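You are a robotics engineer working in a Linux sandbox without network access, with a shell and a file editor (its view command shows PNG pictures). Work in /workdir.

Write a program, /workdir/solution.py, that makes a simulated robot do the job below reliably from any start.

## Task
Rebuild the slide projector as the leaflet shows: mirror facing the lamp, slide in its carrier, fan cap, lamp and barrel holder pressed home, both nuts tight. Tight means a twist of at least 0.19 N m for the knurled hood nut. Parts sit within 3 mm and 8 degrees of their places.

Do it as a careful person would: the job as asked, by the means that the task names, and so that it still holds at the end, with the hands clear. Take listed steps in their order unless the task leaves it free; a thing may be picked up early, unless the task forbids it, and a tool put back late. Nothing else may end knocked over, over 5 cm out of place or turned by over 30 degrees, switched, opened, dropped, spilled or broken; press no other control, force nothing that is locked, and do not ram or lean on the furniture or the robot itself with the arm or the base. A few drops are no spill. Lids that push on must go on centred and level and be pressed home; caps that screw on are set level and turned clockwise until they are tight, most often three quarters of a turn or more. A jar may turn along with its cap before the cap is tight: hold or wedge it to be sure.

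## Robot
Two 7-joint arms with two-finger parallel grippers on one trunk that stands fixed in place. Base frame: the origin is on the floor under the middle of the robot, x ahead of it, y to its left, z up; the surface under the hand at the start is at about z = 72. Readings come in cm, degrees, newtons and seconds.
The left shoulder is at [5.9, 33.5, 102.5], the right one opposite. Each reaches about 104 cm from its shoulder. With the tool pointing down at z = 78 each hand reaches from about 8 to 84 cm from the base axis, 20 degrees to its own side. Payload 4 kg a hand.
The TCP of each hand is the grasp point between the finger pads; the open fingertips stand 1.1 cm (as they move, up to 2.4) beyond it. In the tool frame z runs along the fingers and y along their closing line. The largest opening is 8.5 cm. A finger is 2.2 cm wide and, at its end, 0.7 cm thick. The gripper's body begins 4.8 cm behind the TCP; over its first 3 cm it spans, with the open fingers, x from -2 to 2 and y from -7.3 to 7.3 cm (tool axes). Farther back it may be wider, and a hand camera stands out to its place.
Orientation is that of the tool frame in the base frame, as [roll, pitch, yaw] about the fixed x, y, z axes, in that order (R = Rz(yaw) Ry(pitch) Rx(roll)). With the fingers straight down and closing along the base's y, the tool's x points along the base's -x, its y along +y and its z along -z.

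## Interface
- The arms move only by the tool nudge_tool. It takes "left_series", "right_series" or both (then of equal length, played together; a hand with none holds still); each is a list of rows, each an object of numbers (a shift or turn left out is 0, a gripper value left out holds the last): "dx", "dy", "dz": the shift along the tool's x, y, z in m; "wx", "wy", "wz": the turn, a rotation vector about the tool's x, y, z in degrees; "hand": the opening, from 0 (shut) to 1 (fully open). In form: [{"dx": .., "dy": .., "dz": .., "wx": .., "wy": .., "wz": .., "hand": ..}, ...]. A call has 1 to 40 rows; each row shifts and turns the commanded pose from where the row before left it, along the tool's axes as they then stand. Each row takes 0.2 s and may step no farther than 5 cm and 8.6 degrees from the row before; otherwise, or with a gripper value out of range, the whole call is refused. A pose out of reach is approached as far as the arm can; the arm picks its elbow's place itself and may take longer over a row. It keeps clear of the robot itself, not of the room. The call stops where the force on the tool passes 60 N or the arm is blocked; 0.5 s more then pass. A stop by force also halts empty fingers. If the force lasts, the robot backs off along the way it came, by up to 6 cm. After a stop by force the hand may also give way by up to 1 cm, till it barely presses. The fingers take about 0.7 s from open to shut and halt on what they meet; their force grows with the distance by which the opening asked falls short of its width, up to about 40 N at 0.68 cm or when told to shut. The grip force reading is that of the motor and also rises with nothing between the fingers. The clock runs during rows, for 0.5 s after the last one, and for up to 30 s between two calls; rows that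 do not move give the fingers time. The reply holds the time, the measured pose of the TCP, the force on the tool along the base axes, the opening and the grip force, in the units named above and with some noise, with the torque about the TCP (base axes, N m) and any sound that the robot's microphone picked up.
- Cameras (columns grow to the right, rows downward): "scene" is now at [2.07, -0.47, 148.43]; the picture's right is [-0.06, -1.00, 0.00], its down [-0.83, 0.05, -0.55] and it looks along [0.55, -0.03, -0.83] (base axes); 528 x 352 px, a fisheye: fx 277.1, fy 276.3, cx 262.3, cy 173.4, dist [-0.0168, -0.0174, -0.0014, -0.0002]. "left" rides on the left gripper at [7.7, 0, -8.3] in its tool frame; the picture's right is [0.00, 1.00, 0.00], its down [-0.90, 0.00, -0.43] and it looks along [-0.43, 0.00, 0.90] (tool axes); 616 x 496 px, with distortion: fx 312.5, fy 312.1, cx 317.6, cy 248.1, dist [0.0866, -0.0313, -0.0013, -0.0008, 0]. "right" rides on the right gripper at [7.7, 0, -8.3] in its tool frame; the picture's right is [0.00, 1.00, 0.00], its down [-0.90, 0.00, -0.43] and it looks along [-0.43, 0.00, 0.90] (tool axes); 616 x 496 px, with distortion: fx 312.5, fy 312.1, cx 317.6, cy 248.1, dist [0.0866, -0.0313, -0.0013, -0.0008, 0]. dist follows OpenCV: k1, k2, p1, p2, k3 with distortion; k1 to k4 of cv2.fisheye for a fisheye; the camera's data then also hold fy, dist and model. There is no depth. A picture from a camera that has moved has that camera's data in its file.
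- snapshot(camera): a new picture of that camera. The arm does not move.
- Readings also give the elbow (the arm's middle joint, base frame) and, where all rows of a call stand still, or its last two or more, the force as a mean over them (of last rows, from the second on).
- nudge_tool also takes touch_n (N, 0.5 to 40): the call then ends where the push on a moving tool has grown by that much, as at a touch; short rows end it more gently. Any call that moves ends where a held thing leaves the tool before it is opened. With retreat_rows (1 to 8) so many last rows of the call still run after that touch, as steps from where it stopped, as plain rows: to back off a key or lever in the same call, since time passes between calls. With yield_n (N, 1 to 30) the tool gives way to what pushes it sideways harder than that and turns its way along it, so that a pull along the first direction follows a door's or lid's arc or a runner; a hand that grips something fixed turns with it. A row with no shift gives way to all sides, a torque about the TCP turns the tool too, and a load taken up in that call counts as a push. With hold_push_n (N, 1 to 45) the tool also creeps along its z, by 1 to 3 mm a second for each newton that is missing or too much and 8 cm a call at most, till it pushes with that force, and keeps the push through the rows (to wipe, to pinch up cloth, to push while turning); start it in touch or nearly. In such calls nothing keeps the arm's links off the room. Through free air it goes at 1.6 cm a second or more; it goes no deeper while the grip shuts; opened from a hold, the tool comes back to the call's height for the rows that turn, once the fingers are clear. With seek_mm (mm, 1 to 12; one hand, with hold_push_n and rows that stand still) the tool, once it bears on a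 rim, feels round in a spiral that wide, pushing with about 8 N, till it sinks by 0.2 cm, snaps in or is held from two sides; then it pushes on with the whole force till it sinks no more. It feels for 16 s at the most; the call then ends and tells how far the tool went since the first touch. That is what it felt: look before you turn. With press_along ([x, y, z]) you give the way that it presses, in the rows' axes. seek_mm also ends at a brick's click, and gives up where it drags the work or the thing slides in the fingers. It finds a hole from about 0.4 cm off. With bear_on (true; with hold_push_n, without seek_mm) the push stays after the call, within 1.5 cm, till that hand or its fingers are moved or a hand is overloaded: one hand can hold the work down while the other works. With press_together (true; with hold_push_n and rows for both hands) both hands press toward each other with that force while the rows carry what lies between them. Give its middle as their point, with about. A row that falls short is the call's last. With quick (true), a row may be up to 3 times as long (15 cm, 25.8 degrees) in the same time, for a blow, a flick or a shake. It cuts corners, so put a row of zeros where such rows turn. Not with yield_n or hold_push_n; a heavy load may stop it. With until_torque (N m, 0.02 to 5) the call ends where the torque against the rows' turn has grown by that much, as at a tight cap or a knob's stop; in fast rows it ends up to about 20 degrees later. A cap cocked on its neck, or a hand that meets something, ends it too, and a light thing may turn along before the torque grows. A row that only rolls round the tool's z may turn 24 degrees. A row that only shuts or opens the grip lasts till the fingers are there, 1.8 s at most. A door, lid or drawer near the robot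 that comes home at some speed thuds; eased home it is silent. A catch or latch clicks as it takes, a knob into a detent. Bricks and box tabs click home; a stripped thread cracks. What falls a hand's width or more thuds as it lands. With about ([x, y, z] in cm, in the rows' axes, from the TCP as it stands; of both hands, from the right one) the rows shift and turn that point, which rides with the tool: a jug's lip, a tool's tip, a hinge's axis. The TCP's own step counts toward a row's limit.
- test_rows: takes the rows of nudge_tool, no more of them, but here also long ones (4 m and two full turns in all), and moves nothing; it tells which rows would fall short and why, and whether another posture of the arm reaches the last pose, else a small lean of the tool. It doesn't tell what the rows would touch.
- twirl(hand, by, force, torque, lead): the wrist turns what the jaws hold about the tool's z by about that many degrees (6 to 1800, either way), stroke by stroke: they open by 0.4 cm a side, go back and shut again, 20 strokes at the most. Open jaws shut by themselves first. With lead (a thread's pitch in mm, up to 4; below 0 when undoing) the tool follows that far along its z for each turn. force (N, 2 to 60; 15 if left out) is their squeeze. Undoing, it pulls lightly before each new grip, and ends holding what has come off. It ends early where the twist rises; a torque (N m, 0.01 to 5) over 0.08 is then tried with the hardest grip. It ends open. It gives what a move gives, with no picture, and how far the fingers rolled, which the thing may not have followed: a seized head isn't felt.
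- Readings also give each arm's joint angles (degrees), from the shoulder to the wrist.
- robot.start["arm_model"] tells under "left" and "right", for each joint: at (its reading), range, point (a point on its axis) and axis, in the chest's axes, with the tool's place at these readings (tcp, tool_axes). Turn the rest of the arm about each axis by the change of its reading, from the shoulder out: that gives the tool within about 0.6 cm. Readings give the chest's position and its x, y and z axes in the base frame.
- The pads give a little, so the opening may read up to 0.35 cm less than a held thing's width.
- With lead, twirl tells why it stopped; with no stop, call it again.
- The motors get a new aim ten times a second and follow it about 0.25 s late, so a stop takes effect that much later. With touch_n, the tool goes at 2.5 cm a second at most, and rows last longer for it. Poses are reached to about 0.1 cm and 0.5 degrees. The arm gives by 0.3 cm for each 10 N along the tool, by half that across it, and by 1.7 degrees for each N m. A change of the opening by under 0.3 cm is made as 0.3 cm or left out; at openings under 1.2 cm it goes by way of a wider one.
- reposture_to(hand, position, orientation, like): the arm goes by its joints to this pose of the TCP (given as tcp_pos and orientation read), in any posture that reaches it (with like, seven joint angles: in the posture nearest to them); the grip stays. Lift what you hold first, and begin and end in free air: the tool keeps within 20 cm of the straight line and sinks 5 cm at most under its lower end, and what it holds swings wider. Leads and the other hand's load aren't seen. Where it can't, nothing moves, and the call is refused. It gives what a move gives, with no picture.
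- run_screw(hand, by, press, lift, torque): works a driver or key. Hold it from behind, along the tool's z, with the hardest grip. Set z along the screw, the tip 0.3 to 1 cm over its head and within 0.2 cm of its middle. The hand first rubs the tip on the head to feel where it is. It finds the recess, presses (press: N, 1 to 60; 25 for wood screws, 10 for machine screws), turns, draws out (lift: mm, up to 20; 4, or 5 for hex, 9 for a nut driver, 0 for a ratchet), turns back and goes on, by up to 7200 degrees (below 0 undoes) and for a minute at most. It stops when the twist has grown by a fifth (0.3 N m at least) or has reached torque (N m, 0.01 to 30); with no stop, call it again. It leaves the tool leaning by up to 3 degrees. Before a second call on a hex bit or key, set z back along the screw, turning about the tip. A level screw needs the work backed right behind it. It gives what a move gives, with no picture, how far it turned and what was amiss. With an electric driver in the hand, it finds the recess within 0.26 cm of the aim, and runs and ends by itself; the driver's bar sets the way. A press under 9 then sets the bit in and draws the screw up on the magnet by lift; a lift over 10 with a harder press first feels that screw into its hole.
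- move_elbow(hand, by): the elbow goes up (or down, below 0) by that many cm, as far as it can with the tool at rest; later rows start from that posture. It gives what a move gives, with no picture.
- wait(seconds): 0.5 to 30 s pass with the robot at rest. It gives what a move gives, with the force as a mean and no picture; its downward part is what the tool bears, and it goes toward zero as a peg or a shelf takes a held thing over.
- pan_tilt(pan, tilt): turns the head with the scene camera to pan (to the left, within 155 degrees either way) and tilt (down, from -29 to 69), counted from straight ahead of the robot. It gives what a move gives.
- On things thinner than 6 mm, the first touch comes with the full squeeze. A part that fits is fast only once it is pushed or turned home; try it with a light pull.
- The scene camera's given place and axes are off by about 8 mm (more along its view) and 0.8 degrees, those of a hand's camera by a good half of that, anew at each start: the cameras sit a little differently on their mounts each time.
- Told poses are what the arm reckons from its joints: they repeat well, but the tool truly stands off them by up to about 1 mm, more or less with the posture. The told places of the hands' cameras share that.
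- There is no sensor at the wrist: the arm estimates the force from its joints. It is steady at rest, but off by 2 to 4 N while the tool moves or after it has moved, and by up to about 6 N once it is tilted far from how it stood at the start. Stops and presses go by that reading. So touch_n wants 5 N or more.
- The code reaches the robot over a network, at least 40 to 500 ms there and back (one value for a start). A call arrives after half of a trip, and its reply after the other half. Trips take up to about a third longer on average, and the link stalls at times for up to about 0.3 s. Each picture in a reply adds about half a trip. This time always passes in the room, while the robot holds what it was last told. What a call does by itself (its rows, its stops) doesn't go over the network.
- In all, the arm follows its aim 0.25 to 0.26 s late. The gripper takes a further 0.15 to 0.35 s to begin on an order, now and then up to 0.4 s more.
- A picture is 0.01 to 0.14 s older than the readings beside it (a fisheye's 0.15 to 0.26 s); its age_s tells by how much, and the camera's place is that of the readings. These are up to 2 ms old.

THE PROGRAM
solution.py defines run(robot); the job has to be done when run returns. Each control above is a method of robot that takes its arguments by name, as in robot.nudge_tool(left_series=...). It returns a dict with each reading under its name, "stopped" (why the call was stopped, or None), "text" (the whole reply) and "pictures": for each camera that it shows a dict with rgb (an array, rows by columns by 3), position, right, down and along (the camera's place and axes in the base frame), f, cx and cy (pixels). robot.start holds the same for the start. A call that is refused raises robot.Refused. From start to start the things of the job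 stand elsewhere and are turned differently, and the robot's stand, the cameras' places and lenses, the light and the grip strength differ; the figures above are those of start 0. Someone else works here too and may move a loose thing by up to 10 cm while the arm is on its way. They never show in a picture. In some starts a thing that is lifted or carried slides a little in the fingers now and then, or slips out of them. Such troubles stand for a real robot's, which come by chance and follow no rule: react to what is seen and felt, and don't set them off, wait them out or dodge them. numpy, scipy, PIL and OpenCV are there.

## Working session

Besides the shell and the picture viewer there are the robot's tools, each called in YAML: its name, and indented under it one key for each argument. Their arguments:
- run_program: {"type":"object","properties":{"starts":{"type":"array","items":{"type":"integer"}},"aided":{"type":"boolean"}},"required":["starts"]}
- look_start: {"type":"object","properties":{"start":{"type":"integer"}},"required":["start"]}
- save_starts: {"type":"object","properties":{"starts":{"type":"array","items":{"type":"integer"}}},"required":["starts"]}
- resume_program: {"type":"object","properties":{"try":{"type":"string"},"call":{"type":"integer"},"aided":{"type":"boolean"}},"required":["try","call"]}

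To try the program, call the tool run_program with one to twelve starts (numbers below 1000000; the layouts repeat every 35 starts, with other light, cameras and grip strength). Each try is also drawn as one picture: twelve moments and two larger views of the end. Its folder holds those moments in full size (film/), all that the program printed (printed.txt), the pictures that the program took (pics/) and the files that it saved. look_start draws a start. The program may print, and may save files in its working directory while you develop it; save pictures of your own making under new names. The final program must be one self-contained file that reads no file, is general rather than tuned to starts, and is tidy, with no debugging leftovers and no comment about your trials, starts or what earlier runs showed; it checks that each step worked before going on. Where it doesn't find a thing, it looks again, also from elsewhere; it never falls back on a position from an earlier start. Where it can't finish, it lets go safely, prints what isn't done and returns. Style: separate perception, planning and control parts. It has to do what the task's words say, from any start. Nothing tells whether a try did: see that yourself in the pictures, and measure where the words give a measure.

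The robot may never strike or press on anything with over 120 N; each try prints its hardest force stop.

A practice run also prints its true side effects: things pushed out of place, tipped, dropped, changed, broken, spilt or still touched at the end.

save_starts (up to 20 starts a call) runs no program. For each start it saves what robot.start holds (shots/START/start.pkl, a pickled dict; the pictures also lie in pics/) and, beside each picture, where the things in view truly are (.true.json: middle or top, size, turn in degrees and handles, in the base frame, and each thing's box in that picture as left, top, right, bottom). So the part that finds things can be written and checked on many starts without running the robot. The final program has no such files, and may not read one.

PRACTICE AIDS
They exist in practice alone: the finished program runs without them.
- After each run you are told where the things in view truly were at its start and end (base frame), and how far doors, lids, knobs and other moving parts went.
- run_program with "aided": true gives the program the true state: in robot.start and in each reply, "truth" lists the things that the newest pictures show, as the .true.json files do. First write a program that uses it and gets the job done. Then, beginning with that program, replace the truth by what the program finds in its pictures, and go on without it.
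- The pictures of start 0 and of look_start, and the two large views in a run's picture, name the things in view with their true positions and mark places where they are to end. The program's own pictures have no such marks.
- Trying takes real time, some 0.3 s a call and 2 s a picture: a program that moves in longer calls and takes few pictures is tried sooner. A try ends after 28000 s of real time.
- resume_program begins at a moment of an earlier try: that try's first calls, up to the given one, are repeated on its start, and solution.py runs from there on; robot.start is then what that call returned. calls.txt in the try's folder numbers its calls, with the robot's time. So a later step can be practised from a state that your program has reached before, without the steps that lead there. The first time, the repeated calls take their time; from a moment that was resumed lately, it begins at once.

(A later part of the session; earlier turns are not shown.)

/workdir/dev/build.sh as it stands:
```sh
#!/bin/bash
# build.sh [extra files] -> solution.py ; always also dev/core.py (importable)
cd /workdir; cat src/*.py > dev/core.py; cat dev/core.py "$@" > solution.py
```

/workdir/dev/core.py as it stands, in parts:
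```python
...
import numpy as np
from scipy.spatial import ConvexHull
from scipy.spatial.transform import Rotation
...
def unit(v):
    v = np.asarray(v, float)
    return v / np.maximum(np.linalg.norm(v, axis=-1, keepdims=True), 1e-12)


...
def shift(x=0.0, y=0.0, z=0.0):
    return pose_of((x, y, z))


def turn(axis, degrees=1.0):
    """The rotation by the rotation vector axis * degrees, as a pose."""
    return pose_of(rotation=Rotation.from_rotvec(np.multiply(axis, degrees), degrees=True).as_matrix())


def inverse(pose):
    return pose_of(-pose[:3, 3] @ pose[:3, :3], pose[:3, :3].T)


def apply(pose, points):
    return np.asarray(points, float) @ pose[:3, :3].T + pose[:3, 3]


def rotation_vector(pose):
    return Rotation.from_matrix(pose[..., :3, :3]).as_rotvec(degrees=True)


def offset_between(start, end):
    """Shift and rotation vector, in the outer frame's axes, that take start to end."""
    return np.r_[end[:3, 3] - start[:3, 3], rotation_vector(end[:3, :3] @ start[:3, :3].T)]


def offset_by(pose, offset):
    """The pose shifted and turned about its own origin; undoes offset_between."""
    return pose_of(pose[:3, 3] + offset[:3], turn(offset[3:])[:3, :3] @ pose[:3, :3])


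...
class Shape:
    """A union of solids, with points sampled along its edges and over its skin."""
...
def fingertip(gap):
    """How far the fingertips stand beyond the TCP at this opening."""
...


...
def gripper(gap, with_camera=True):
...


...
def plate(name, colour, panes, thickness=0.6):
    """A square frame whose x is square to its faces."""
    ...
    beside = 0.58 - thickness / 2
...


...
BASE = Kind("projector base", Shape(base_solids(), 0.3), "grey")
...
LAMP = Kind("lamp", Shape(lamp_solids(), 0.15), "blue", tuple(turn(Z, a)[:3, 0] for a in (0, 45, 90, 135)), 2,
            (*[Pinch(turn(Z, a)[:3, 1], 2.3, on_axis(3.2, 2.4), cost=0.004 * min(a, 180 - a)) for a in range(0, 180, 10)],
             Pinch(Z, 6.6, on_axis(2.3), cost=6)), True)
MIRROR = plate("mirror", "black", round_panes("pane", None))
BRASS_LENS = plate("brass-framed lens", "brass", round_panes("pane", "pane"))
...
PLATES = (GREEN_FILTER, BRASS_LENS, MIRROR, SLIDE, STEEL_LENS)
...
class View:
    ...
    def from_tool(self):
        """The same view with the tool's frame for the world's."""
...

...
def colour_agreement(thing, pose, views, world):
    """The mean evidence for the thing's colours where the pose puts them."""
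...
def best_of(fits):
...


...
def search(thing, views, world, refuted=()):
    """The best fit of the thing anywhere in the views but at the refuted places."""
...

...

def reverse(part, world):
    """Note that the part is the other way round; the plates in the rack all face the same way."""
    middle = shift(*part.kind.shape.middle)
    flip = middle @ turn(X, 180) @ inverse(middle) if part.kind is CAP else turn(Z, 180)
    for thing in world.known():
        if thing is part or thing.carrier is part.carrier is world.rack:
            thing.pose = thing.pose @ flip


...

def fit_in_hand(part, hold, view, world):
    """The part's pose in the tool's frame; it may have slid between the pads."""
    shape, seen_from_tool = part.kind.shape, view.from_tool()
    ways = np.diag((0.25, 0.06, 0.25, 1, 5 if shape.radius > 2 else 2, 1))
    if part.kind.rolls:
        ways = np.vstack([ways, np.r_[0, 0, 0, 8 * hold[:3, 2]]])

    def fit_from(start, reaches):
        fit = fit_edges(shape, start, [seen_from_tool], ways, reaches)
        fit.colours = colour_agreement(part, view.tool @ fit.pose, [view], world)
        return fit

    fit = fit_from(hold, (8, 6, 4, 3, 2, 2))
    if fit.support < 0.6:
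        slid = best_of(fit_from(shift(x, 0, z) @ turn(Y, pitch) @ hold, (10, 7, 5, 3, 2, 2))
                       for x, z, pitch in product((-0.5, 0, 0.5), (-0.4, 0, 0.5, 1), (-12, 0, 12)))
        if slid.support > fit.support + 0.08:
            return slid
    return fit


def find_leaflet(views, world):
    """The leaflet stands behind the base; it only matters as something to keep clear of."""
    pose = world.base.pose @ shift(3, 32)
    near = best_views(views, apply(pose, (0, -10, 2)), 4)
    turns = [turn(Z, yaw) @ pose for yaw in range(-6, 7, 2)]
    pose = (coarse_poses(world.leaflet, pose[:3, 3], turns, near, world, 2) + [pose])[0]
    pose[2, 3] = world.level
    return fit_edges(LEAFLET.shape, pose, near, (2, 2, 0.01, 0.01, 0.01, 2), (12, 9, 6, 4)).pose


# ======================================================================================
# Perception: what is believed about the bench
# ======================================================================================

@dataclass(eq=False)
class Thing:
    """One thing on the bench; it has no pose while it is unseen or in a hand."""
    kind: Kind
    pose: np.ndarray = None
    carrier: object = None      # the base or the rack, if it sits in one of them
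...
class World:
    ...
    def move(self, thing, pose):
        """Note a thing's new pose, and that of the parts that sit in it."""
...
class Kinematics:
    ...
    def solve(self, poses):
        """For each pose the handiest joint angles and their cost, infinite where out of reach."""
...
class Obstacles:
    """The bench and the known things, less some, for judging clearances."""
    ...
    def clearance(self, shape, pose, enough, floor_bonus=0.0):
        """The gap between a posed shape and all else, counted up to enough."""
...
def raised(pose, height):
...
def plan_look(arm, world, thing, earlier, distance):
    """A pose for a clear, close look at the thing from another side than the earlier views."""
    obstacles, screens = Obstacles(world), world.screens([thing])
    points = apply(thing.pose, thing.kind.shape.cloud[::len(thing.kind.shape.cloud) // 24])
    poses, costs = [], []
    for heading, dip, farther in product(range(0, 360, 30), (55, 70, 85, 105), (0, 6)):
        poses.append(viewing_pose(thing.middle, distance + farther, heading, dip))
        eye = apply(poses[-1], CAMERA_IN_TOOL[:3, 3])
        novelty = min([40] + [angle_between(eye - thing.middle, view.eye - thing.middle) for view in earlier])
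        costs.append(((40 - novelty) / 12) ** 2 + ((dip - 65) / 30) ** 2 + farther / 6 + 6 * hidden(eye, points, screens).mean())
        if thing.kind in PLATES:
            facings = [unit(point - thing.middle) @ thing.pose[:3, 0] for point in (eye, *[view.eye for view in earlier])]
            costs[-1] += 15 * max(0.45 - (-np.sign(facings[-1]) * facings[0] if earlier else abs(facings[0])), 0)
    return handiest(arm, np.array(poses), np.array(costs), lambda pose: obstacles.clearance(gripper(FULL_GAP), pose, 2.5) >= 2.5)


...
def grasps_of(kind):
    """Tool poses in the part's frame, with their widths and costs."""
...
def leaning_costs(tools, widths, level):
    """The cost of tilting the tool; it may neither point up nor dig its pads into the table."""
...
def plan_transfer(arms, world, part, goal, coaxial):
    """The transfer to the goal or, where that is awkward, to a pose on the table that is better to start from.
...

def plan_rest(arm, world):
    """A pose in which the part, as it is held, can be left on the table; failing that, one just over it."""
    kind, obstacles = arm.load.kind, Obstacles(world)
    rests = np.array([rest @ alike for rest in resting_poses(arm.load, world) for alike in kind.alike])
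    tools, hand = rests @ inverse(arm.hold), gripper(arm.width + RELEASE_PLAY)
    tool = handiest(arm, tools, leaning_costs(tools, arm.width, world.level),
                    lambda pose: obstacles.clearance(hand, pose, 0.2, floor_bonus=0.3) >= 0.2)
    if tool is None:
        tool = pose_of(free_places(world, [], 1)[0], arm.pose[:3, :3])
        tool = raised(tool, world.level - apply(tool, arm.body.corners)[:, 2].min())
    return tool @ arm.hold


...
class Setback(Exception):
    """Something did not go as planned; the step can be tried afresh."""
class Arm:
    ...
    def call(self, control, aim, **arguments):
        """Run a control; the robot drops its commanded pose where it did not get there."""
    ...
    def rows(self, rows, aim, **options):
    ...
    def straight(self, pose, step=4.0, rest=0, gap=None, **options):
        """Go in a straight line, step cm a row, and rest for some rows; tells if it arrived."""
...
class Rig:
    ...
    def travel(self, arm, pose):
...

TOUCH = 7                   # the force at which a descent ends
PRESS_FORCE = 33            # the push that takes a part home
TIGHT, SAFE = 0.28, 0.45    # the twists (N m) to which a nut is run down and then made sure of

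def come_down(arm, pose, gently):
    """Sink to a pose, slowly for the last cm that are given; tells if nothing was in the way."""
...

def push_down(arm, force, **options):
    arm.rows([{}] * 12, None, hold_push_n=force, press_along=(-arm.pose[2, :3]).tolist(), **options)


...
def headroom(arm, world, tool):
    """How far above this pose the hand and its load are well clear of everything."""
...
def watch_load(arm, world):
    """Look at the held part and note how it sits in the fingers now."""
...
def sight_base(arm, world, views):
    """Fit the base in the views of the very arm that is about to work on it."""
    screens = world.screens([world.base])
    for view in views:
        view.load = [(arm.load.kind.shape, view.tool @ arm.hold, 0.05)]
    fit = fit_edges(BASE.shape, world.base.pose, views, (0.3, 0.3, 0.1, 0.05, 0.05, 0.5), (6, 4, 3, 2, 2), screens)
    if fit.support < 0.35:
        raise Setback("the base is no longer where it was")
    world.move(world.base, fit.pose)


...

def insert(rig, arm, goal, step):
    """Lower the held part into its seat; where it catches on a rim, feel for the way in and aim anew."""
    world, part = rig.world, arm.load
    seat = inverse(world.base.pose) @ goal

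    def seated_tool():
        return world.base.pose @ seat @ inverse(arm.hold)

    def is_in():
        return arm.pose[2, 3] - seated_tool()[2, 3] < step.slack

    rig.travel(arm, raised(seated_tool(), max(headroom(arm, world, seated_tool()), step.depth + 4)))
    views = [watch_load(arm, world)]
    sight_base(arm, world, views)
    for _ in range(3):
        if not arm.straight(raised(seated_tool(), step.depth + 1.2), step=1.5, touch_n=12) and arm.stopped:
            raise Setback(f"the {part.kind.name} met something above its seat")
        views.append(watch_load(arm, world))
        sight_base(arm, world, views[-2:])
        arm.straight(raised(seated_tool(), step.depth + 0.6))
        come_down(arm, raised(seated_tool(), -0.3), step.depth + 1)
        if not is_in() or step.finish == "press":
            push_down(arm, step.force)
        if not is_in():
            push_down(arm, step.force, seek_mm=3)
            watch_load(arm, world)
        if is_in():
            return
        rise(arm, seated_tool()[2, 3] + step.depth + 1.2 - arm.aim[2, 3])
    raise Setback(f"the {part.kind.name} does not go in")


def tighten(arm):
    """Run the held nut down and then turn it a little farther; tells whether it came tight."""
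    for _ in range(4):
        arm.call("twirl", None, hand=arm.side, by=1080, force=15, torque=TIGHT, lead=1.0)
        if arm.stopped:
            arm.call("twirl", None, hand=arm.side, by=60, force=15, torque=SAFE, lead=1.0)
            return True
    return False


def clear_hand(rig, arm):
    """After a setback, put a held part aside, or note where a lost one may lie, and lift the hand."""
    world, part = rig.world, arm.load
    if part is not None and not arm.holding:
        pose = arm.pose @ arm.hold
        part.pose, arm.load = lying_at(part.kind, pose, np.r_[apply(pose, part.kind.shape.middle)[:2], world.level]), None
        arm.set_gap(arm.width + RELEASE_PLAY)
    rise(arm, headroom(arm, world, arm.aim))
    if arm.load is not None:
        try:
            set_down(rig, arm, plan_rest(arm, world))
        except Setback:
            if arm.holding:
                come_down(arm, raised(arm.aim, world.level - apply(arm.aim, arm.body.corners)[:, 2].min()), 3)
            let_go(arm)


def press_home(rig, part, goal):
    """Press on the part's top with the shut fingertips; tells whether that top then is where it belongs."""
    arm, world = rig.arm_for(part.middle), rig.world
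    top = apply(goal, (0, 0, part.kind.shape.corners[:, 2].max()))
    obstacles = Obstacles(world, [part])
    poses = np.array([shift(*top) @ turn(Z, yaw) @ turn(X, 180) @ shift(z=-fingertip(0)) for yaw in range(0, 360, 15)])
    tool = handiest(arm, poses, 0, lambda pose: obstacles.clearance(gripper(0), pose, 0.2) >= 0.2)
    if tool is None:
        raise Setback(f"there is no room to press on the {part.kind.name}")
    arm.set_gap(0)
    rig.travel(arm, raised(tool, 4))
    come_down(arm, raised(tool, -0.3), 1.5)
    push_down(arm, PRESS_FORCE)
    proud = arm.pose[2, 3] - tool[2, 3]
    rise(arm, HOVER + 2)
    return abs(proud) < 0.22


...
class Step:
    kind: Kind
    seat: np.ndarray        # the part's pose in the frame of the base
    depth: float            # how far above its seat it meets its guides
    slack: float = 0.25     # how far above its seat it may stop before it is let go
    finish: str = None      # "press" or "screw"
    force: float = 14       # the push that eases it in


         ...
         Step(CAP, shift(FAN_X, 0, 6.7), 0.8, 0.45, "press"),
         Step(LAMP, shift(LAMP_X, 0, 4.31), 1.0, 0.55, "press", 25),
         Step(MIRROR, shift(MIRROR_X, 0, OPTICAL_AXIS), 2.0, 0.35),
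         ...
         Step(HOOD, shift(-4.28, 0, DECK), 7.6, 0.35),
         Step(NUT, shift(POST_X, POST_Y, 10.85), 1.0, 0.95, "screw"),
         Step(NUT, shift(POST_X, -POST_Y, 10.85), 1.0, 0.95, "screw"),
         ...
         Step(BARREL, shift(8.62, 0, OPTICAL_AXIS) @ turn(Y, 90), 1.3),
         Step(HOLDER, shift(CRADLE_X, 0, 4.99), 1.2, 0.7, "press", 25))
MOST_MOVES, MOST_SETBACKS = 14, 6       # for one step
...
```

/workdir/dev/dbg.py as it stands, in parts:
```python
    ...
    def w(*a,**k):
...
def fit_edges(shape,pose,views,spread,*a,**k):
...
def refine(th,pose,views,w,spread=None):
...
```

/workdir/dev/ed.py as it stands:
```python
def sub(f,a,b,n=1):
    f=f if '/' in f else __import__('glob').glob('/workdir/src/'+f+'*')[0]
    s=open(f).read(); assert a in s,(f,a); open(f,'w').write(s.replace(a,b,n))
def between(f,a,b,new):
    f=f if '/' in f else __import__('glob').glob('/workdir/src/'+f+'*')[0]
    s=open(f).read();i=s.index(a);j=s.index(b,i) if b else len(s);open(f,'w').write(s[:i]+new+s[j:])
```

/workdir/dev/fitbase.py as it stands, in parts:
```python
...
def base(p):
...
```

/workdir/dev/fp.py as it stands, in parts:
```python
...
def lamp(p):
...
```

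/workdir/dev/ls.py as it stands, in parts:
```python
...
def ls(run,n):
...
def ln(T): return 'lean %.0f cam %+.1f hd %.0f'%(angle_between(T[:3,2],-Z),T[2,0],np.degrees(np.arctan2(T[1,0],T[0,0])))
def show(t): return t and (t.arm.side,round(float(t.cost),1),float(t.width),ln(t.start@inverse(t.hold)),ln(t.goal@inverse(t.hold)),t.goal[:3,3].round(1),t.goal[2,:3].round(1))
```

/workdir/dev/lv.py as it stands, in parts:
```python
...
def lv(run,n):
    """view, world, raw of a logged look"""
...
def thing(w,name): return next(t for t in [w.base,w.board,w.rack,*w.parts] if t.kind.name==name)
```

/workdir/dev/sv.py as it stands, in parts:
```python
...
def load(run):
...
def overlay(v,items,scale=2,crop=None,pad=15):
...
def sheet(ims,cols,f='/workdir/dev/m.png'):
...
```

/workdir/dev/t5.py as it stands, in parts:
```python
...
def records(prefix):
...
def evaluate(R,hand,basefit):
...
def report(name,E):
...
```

```bash
cd /workdir; cat > /tmp/e.py <<'E'
from ed import *
between('40','def fit_in_hand','def find_leaflet','''def fit_in_hand(part, hold, view, world):
    """The part's pose in the tool's frame; it may have slid between the pads, most likely up or down."""
    shape, up = part.kind.shape, view.tool[2, :3] * (1, 0, 1)
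    to_middle, pinch = shift(*shape.middle), shift(z=fingertip(view.gap) - 0.8)
    middle = apply(hold, shape.middle)
    swing = np.r_[np.cross(np.radians(Y), middle - pinch[:3, 3]), Y] * (4 if shape.radius > 2 else 2)
    farther = np.r_[0.03 * (middle - view.camera.mount[:3, 3]), 0, 0, 0]

    def fit_from(start, play, reaches):
        """One view tells distance poorly, so what only looks nearer or farther is not counted as a move."""
        ways = np.vstack([np.diag((play, 0.04, play, 1, 1, 1)), np.r_[play * up, 0, 0, 0], swing, farther])
        fit = fit_edges(shape, start, [view.from_tool()], ways, reaches)
        fit.colours = colour_agreement(part, view.tool @ fit.pose, [view], world)
        share = farther @ np.linalg.solve(ways.T @ ways, offset_between(start @ to_middle, fit.pose @ to_middle))
        fit.pose = shift(*-share * farther[:3]) @ fit.pose
        return fit

    fit = fit_from(hold, 0.08, (8, 6, 4, 3, 2, 2))
    if fit.support < 0.6:
        slid = best_of(fit_from(shift(*rise * up) @ pinch @ turn(Y, pitch) @ inverse(pinch) @ hold, 0.25, (10, 7, 5, 3, 2, 2))
                       for rise, pitch in product((-1, -0.5, 0, 0.5, 1), (-12, 0, 12)))
        if slid.support > fit.support + 0.08:
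            return slid
    return fit


def turn_to_pins(lamp, views, world):
    """The lamp's pose, turned about its axis to where the views show its pins."""
    scores = []
    for angle in range(0, 180, 2):
        pose, score = lamp.pose @ turn(Z, angle), 0.0
        screens = [(LAMP_BODY, pose, 0.02), *world.screens([lamp])]
        for view in views:
            fit = fit_edges(LAMP_PINS, pose, [view], (0.03, 0.03, 0.03, 0.01, 0.01, 0.01), (2,), screens)
            score += fit.support * fit.seen / (fit.seen + 15)
        scores.append(score)
    return lamp.pose @ turn(Z, 2 * gaussian_filter1d(scores, 1.5, mode="wrap").argmax())


''')
sub('00','from scipy.spatial import ConvexHull','from scipy.ndimage import gaussian_filter1d\nfrom scipy.spatial import ConvexHull')
sub('20','''MIRROR = plate(''','''LAMP_BODY, LAMP_PINS = Shape(LAMP.shape.solids[:3], 0.3), Shape(LAMP.shape.solids[3:], 0.06)
MIRROR = plate(''')
E
PYTHONPATH=dev python3 /tmp/e.py; dev/build.sh dev/dbg.py; cat > /tmp/a.py <<'E'
import sys;sys.path.insert(0,'dev')
from t5 import *
R=[r for r in records('022')];print(len(R))
def bf(sp): return lambda b,V,w:fit_edges(BASE.shape,b,V,sp,(6,4,3,2,2),w.screens([w.base])).pose
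cases={'new':(fit_in_hand,bf((0.08,0.08,0.04,0.03,0.03,0.15)))}
import collections
EE=collections.defaultdict(lambda:collections.defaultdict(list))
for run,vs in R:
    L=[(run,[lv(run,n) for n in vs])]
    for name,(h,b) in cases.items():
        for k,a in evaluate(L,h,b).items():
            EE[name][k].append(a[0])
            if np.linalg.norm(a[0,3:])>.17: print(run,vs,k,a[0].round(2))
for name in cases: report(name,{k:np.array(a) for k,a in EE[name].items()})
E
time python3 /tmp/a.py
cat > /tmp/b.py <<'E'
import sys;sys.path.insert(0,'dev')
from lv import *
import re
for d in sorted(glob.glob('runs/02[12]_*')):
    ns=sorted(int(re.search(r'v(\d+).pkl',f)[1]) for f in glob.glob(d+'/v*.pkl'))
    P=[pickle.load(open(d+'/v%d.pkl'%n,'rb')) for n in ns]
    for k,p in enumerate(P):
        if p['load']!='lamp' or P[k-1]['load'] or k+1>=len(P) or P[k+1]['load']!='lamp': continue
        q=P[k+1];T=q['tool']@p['hold']
        t=[t for t in q['truth'] if t['name']=='projector lamp']
        if not t or T[2,2]<.98: continue
        err=(t[0]['yaw']-np.degrees(np.arctan2(T[1,0],T[0,0]))+90)%180-90
        V=[lv(d[5:],n)[0] for n in ns[k-3:k-1]];w=lv(d[5:],ns[k-1])[1];lamp=thing(w,'lamp')
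        if abs(lamp.pose[2,2])>.5: continue
        f=refine(lamp,lamp.pose,V,w)
        own=rotation_vector(inverse(lamp.pose)@f.pose)[2]
        lamp.pose=f.pose@turn(Z,-own);t0=time.time()
        e=rotation_vector(inverse(lamp.pose)@turn_to_pins(lamp,V,w))[2]
        print(d[5:],ns[k],'true %+.0f'%err,'est %.0f'%((e+90)%180-90),'%.1fs'%(time.time()-t0))
E
python3 /tmp/b.py
```

```text
99
022_start2 [507, 510, 513] slide carrier [-0.04  0.22  0.05  0.01  0.19 -0.05]
022_start5 [325, 330, 333] steel-framed lens [ 0.    0.08 -0.11  0.    0.1  -0.14]
022_start5 [399, 403, 406] hood nut [-0.05 -0.02  0.07 -0.06 -0.23  0.02]
022_start5 [485, 488, 491] slide carrier [ 0.02  0.14 -0.01  0.03  0.17 -0.03]
022_start9 [274, 279, 282] mirror [-0.08 -0.15  0.17 -0.02 -0.1   0.17]
new hand lat 0.080 z 0.068 | rel lat rms 0.083 p90 0.12 max 0.24 z 0.056 max 0.17
    whee 0.08/0.06 cap 0.07/0.04 lamp 0.07/0.04 mirr 0.09/0.09 brass 0.08/0.03 filt 0.05/0.04 steel 0.06/0.07 hood 0.10/0.06 nut 0.11/0.05 carr 0.12/0.06 slid 0.08/0.06 lens  0.05/0.03 hold 0.08/0.07
021_start2 142 true +1 est -2 0.4s
021_start6 142 true +0 est 2 0.3s
021_start8 142 true +4 est 2 0.4s
022_start1 168 true -17 est -16 0.4s
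022_start1 230 true -7 est -6 0.4s
022_start10 149 true +3 est 0 0.4s
022_start2 168 true +1 est -2 0.4s
022_start3 191 true +9 est 8 0.3s
022_start4 151 true +0 est 0 0.4s
022_start5 162 true -1 est 2 0.4s
022_start6 142 true -0 est 2 0.4s
022_start9 227 true -5 est -4 0.4s
real	0m17.618s
user	0m31.021s
sys	0m0.243s
```

```bash
cd /workdir; grep -h "twirl" runs/02[12]_*/log.txt | sed 's/  */ /g' | cut -d' ' -f4- | sed 's/miss None F \[[^]]*\]//' | cut -c1-230 | head -24; grep -h "TEXT" runs/0*/log.txt | sed "s/.*stopped/stopped/" | sort | uniq -c | sort -rn | head
```

```text
twirl 0 {'by': 1080, 'force': 15, 'torque': 0.28, 'lead': 1.0} d [-0.05 -0.03 -0.38]  gap 3.56 fingers rolled=890.0 strokes=6
twirl 0 {'by': 1080, 'force': 15, 'torque': 0.28, 'lead': 1.0} d [-0.02 -0.06 -0.2 ]  gap 3.56 fingers rolled=900.0 strokes=6
twirl 0 {'by': 1080, 'force': 15, 'torque': 0.28, 'lead': 1.0} d [ 0.02 0.07 -0.18]  gap 3.56 the twist at the wrist rose to the torque asked for fingers rolled=399.0 strokes=5
twirl 0 {'by': 60, 'force': 15, 'torque': 0.45, 'lead': 1.0} d [ 0.03 -0.02 0. ]  gap 3.56 fingers rolled=60.0 strokes=1
twirl 0 {'by': 1080, 'force': 15, 'torque': 0.28, 'lead': 1.0} d [-0.01 -0.03 -0.33]  gap 3.56 fingers rolled=910.0 strokes=6
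twirl 0 {'by': 1080, 'force': 15, 'torque': 0.28, 'lead': 1.0} d [ 0.08 0.07 -0.38]  gap 3.51 fingers rolled=900.0 strokes=6
twirl 0 {'by': 1080, 'force': 15, 'torque': 0.28, 'lead': 1.0} d [-0.02 0.01 -0.28]  gap 3.51 it turns too hard, or the strokes slip, at about 0.26 N m fingers rolled=320.0 strokes=4
twirl 0 {'by': 60, 'force': 15, 'torque': 0.45, 'lead': 1.0} d [ 0.01 -0.05 -0.06]  gap 3.56 fingers rolled=60.0 strokes=2
twirl 0 {'by': 1080, 'force': 15, 'torque': 0.28, 'lead': 1.0} d [ 0.03 0.01 -0.12]  gap 3.51 fingers rolled=890.0 strokes=6
twirl 0 {'by': 1080, 'force': 15, 'torque': 0.28, 'lead': 1.0} d [ 0.01 0.03 -0.22]  gap 3.51 fingers rolled=900.0 strokes=6
twirl 0 {'by': 1080, 'force': 15, 'torque': 0.28, 'lead': 1.0} d [ 0. -0.02 -0.08]  gap 3.51 the twist at the wrist rose to the torque asked for fingers rolled=373.0 strokes=5
twirl 0 {'by': 60, 'force': 15, 'torque': 0.45, 'lead': 1.0} d [0. 0. 0.01]  gap 3.51 the twist at the wrist rose to the torque asked for fingers rolled=1.0 strokes=2
twirl 0 {'by': 1080, 'force': 15, 'torque': 0.28, 'lead': 1.0} d [ 0.02 0.07 -0.13]  gap 3.55 fingers rolled=910.0 strokes=6
twirl 0 {'by': 1080, 'force': 15, 'torque': 0.28, 'lead': 1.0} d [-0.02 -0.01 -0.05]  gap 3.55 fingers rolled=900.0 strokes=6
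twirl 0 {'by': 1080, 'force': 15, 'torque': 0.28, 'lead': 1.0} d [ 0.02 -0.01 0. ]  gap 3.65 the twist at the wrist rose to the torque asked for fingers rolled=373.0 strokes=5
twirl 0 {'by': 60, 'force': 15, 'torque': 0.45, 'lead': 1.0} d [0. 0.02 0.02]  gap 3.51 the twist at the wrist rose to the torque asked for fingers rolled=11.0 strokes=2
twirl 0 {'by': 1080, 'force': 15, 'torque': 0.28, 'lead': 1.0} d [ 0.1 0. -0.28]  gap 3.6 fingers rolled=900.0 strokes=6
twirl 0 {'by': 1080, 'force': 15, 'torque': 0.28, 'lead': 1.0} d [ 0. 0.01 -0.27]  gap 3.67 fingers rolled=890.0 strokes=6
twirl 0 {'by': 1080, 'force': 15, 'torque': 0.28, 'lead': 1.0} d [ 0. -0.03 -0.07]  gap 3.67 the twist at the wrist rose to the torque asked for fingers rolled=399.0 strokes=5
twirl 0 {'by': 60, 'force': 15, 'torque': 0.45, 'lead': 1.0} d [ 0.02 -0.02 0. ]  gap 3.57 fingers rolled=60.0 strokes=1
twirl 0 {'by': 1080, 'force': 15, 'torque': 0.28, 'lead': 1.0} d [ 0. 0.03 -0.2 ]  gap 3.57 fingers rolled=910.0 strokes=6
twirl 0 {'by': 1080, 'force': 15, 'torque': 0.28, 'lead': 1.0} d [-0.09 0.07 -0.4 ]  gap 3.57 fingers rolled=900.0 strokes=6
twirl 0 {'by': 1080, 'force': 15, 'torque': 0.28, 'lead': 1.0} d [ 0.03 -0.04 -0.18]  gap 3.57 the twist at the wrist rose to the torque asked for fingers rolled=373.0 strokes=5
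twirl 0 {'by': 60, 'force': 15, 'torque': 0.45, 'lead': 1.0} d [-0.03 -0.08 0.01]  gap 3.57 fingers rolled=60.0 strokes=1
     22 stopped: the twist at the wrist rose to the torque asked for']
      1 stopped: the jaws are shut, and hold nothing']
      1 stopped: the grip shut on nothing']
      1 stopped: it turns too hard, or the strokes slip, at about 0.26 N m']
      1 [562 1410]       TEXT ['fingers rolled: 900.0', 'strokes: 6']
      1 [561 1338]       TEXT ['fingers rolled: 910.0', 'strokes: 6']
      1 [547 1372]       TEXT ['fingers rolled: 60.0', 'strokes: 3']
      1 [545 1294]       TEXT ['fingers rolled: 720.0', 'strokes: 5']
      1 [544 1233]       TEXT ['fingers rolled: 910.0', 'strokes: 6']
      1 [523 1290]       TEXT ['fingers rolled: 60.0', 'strokes: 1']
```

```bash
cd /workdir; cat > /tmp/e.py <<'E'
from ed import *
sub('55','''        if thing.kind in PLATES:
            facings = [unit(point - thing.middle) @ thing.pose[:3, 0] for point''','''        if thing.kind in (*PLATES, LAMP):
            facings = [unit(point - thing.middle) @ side for point''')
sub('55','''    poses, costs = [], []
    for heading''','''    side = unit(np.cross(thing.pose[:3, 2], Z)) if thing.kind is LAMP else thing.pose[:3, 0]
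    poses, costs = [], []
    for heading''')
sub('55','''from another side than the earlier views."""''','''from another side than the earlier views.

    A plate is looked at from both faces and the lamp from both flanks.
    """''')
sub('75','''                    reverse(part, world)
''','''                    reverse(part, world)
                if part.carrier is None and part.kind is LAMP:
                    part.pose = turn_to_pins(part, views, world)
''')
sub('60','''def plan_rest(''','''def trial_offsets(kind, tool):
    """The small shifts and turns by which to aim anew when a part catches on a rim; the likeliest first."""
    steps = np.array([np.r_[0.13 * unit(np.cross(tool[:3, 1], Z)), 0, 0, 0], np.r_[0.13 * tool[:2, 1], 0, 0, 0, 0], np.r_[0, 0, 0, 5 * Z]])
    counts = np.array(list(product((0, 1, -1, 2, -2), (0, 1, -1), (0, 1, -1) if kind is LAMP else (0,))))
    return counts[np.argsort(counts ** 2 @ (1, 1.6, 1.3), kind="stable")[:15]] @ steps


def plan_rest(''')
sub('80','''TOUCH = 7                   # the force at which a descent ends
PRESS_FORCE = 33            # the push that takes a part home''','''TOUCH = 7                   # the force at which a descent ends
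EASE = 14                   # the push that eases a part into its guides
SNAP, HOME = 25, 33         # the pushes that take a part home, in the fingers and then under the fingertips''')
sub('80','''def push_down(arm, force, **options):
    arm.rows([{}] * 12, None, hold_push_n=force, press_along=(-arm.pose[2, :3]).tolist(), **options)''','''def push_down(arm, force):
    arm.rows([{}] * 12, None, hold_push_n=force, press_along=(-arm.pose[2, :3]).tolist())''')
sub('80','''(0.3, 0.3, 0.1, 0.05, 0.05, 0.5), (6, 4, 3, 2, 2), screens)
    if fit.support < 0.35:
        raise Setback("the base is no longer where it was")
    world.move(world.base, fit.pose)''','''(0.08, 0.08, 0.04, 0.03, 0.03, 0.15), (6, 4, 3, 2, 2), screens)
    if fit.support > 0.35:
        world.move(world.base, fit.pose)
    elif fit.seen > 300:
        raise Setback("the base is no longer where it was")''')
between('80','def insert(','def clear_hand','''def insert(rig, arm, goal, step):
    """Lower the held part into its seat; where it catches on a rim, lift it and aim a little to one side."""
    world, part = rig.world, arm.load
    seat = inverse(world.base.pose) @ goal

    def seated_tool(offset=np.zeros(6)):
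        return offset_by(world.base.pose @ seat, offset) @ inverse(arm.hold)

    def is_in(tool):
        miss = arm.pose[:3, 3] - tool[:3, 3]
        return miss[2] < step.slack and np.linalg.norm(miss[:2]) < 0.4

    rig.travel(arm, raised(seated_tool(), max(headroom(arm, world, seated_tool()), step.depth + 4)))
    views = [watch_load(arm, world)]
    sight_base(arm, world, views)
    if not arm.straight(raised(seated_tool(), step.depth + 1.2), step=1.5, touch_n=12) and arm.stopped:
        raise Setback(f"the {part.kind.name} met something above its seat")
    sight_base(arm, world, views + [watch_load(arm, world)])
    for offset in trial_offsets(part.kind, arm.pose):
        tool = seated_tool(offset)
        arm.straight(raised(tool, step.depth + 0.6))
        come_down(arm, raised(tool, -0.3), step.depth + 1)
        if step.finish is not None or not is_in(tool):
            push_down(arm, EASE)
        if is_in(tool):
            if step.finish == "press":
                arm.straight(raised(arm.aim, tool[2, 3] - 0.4 - arm.aim[2, 3]), step=0.1, touch_n=SNAP)
            return
        rise(arm, tool[2, 3] + step.depth + 0.8 - arm.aim[2, 3])
        watch_load(arm, world)
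    raise Setback(f"the {part.kind.name} does not go in")


def tighten(arm):
    """Run the held nut down and then turn it a little farther; tells whether it came tight."""
    for _ in range(4):
        arm.call("twirl", None, hand=arm.side, by=1080, force=15, torque=TIGHT, lead=1.0)
        if arm.stopped:
            break
    if not any(sign in (arm.stopped or "") for sign in ("twist", "too hard")):
        return False
    arm.call("twirl", None, hand=arm.side, by=60, force=15, torque=SAFE, lead=1.0)
    return True


''')
sub('80','''    come_down(arm, raised(tool, -0.3), 1.5)
    push_down(arm, PRESS_FORCE)
''','''    if not come_down(arm, raised(tool, -0.6), 1.8):
        push_down(arm, HOME)
''')
sub('90','''    force: float = 14       # the push that eases it in
''','')
sub('90','1.0, 0.55, "press", 25)','1.0, 0.65, "press")')
sub('90','1.2, 0.7, "press", 25)','1.2, 0.75, "press")')
sub('90','1.0, 0.95, "screw")','1.0, 0.88, "screw")',2)
E
PYTHONPATH=dev python3 /tmp/e.py; dev/build.sh dev/dbg.py; cat > /tmp/a.py <<'E'
import sys;sys.path.insert(0,'dev')
from ls import *
ns=sorted(int(f.split('/v')[-1][:-4]) for f in glob.glob('runs/022_start3/v*.pkl'))
ns=[n for n in ns if 222<n<233];print(ns)
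L=[lv('022_start3',n) for n in ns]
w=lv('022_start3',241)[1];lamp=thing(w,'lamp');print(inverse(w.base.pose)@lamp.pose)
sheet([overlay(v,[(LAMP.shape,lamp.pose)],scale=1.2) for v,_,_ in L[-2:]],2)
E
python3 /tmp/a.py; ls runs/022_start3/state* runs/022_start4/state4*
```

```text
[223, 226, 229, 232]
[[-0.18292989 -0.41519192 -0.89115224 -4.60653601]
 [ 0.60205273 -0.76390983  0.23232366  0.27222569]
 [-0.77721886 -0.4940217   0.38970937  4.8803598 ]
 [ 0.          0.          0.          1.        ]]
runs/022_start3/state104.pkl
runs/022_start3/state140.pkl
runs/022_start3/state147.pkl
runs/022_start3/state174.pkl
runs/022_start3/state213.pkl
runs/022_start3/state233.pkl
runs/022_start3/state242.pkl
runs/022_start3/state251.pkl
runs/022_start3/state260.pkl
runs/022_start3/state269.pkl
runs/022_start3/state45.pkl
runs/022_start3/state67.pkl
runs/022_start3/state97.pkl
runs/022_start4/state429.pkl
runs/022_start4/state436.pkl
runs/022_start4/state45.pkl
runs/022_start4/state468.pkl
```

View /workdir/dev/m.png

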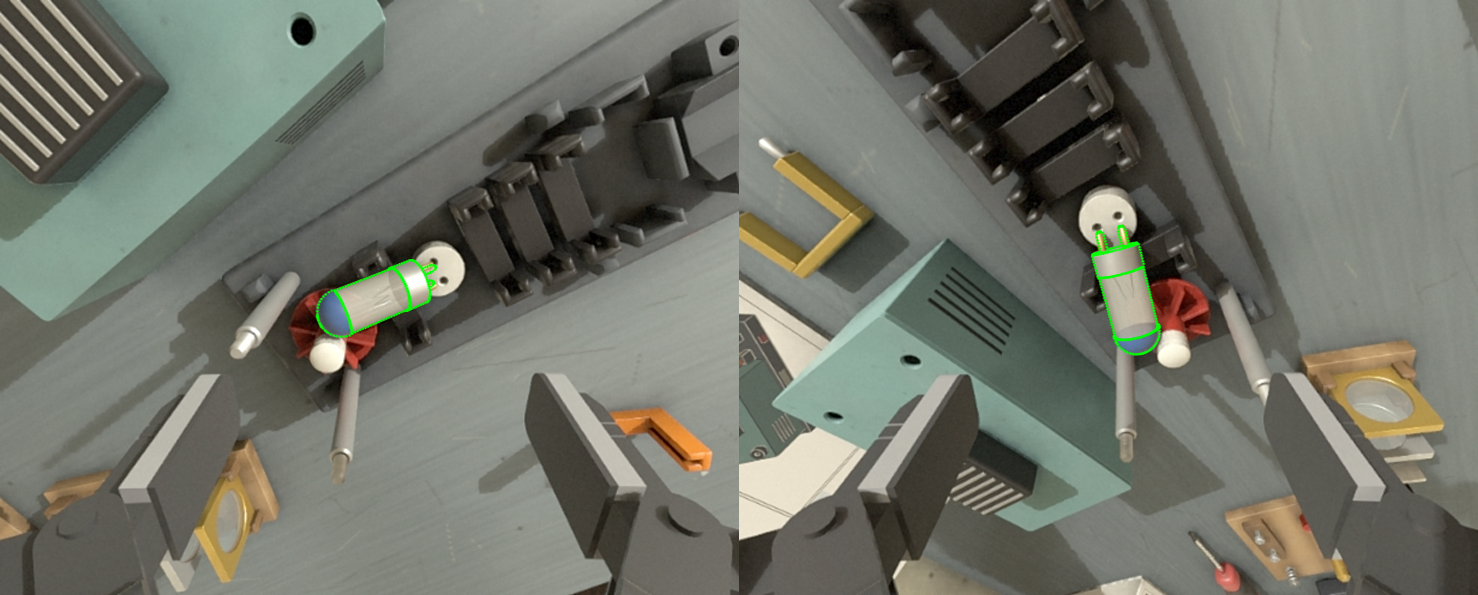

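```bash
cd /workdir; cat > /tmp/a.py <<'E'
import sys;sys.path.insert(0,'dev')
from ls import *
import core
w,arms,step=ls('022_start3',242)
lamp=thing(w,'lamp')
for play in (1.2,.8,.5,.3):
    core.PICK_PLAY=play;t0=time.time()
    t,final=plan_transfer(arms,w,lamp,w.base.pose@step.seat,False)
    print(play,show(t),final,time.time()-t0)
ob=Obstacles(w,[lamp]);tools,widths,costs=grasps_of(LAMP)
T=lamp.pose@tools;lc=leaning_costs(T,widths,w.level)
out=[]
for k in np.flatnonzero(lc<8):
    out.append((min(ob.clearance(gripper(widths[k]+.5),raised(T[k],h),.8,.3) for h in (0,1.5,3,4.5)),lc[k],k))
out.sort(reverse=True)
for c,l,k in out[:8]: print('%.2f %.1f'%(c,l),ln(T[k]),apply(inverse(tools[k]),(0,0,2.3)).round(2))
E
python3 /tmp/a.py
```

```text
1.2 None True 32.94758367538452
0.8 None True 30.496987342834473
0.5 None True 32.19259238243103
0.3 None True 29.914629697799683
0.05 7.0 lean 36 cam +0.0 hd -87 [1.4  0.   2.34]
0.02 3.7 lean 43 cam -0.6 hd -98 [0.72 0.   1.87]
-0.02 1.0 lean 13 cam -0.1 hd -108 [0.87 0.   2.06]
-0.04 3.4 lean 54 cam -0.8 hd -96 [1.4  0.   1.44]
-0.06 4.9 lean 56 cam -0.8 hd -89 [1.4  0.   1.44]
-0.06 3.7 lean 43 cam -0.6 hd -98 [0.87 0.   1.59]
-0.06 3.0 lean 30 cam -0.4 hd -105 [0.9  0.   1.82]
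-0.06 2.6 lean 21 cam -0.1 hd -110 [ 0.25 -0.    2.13]
```

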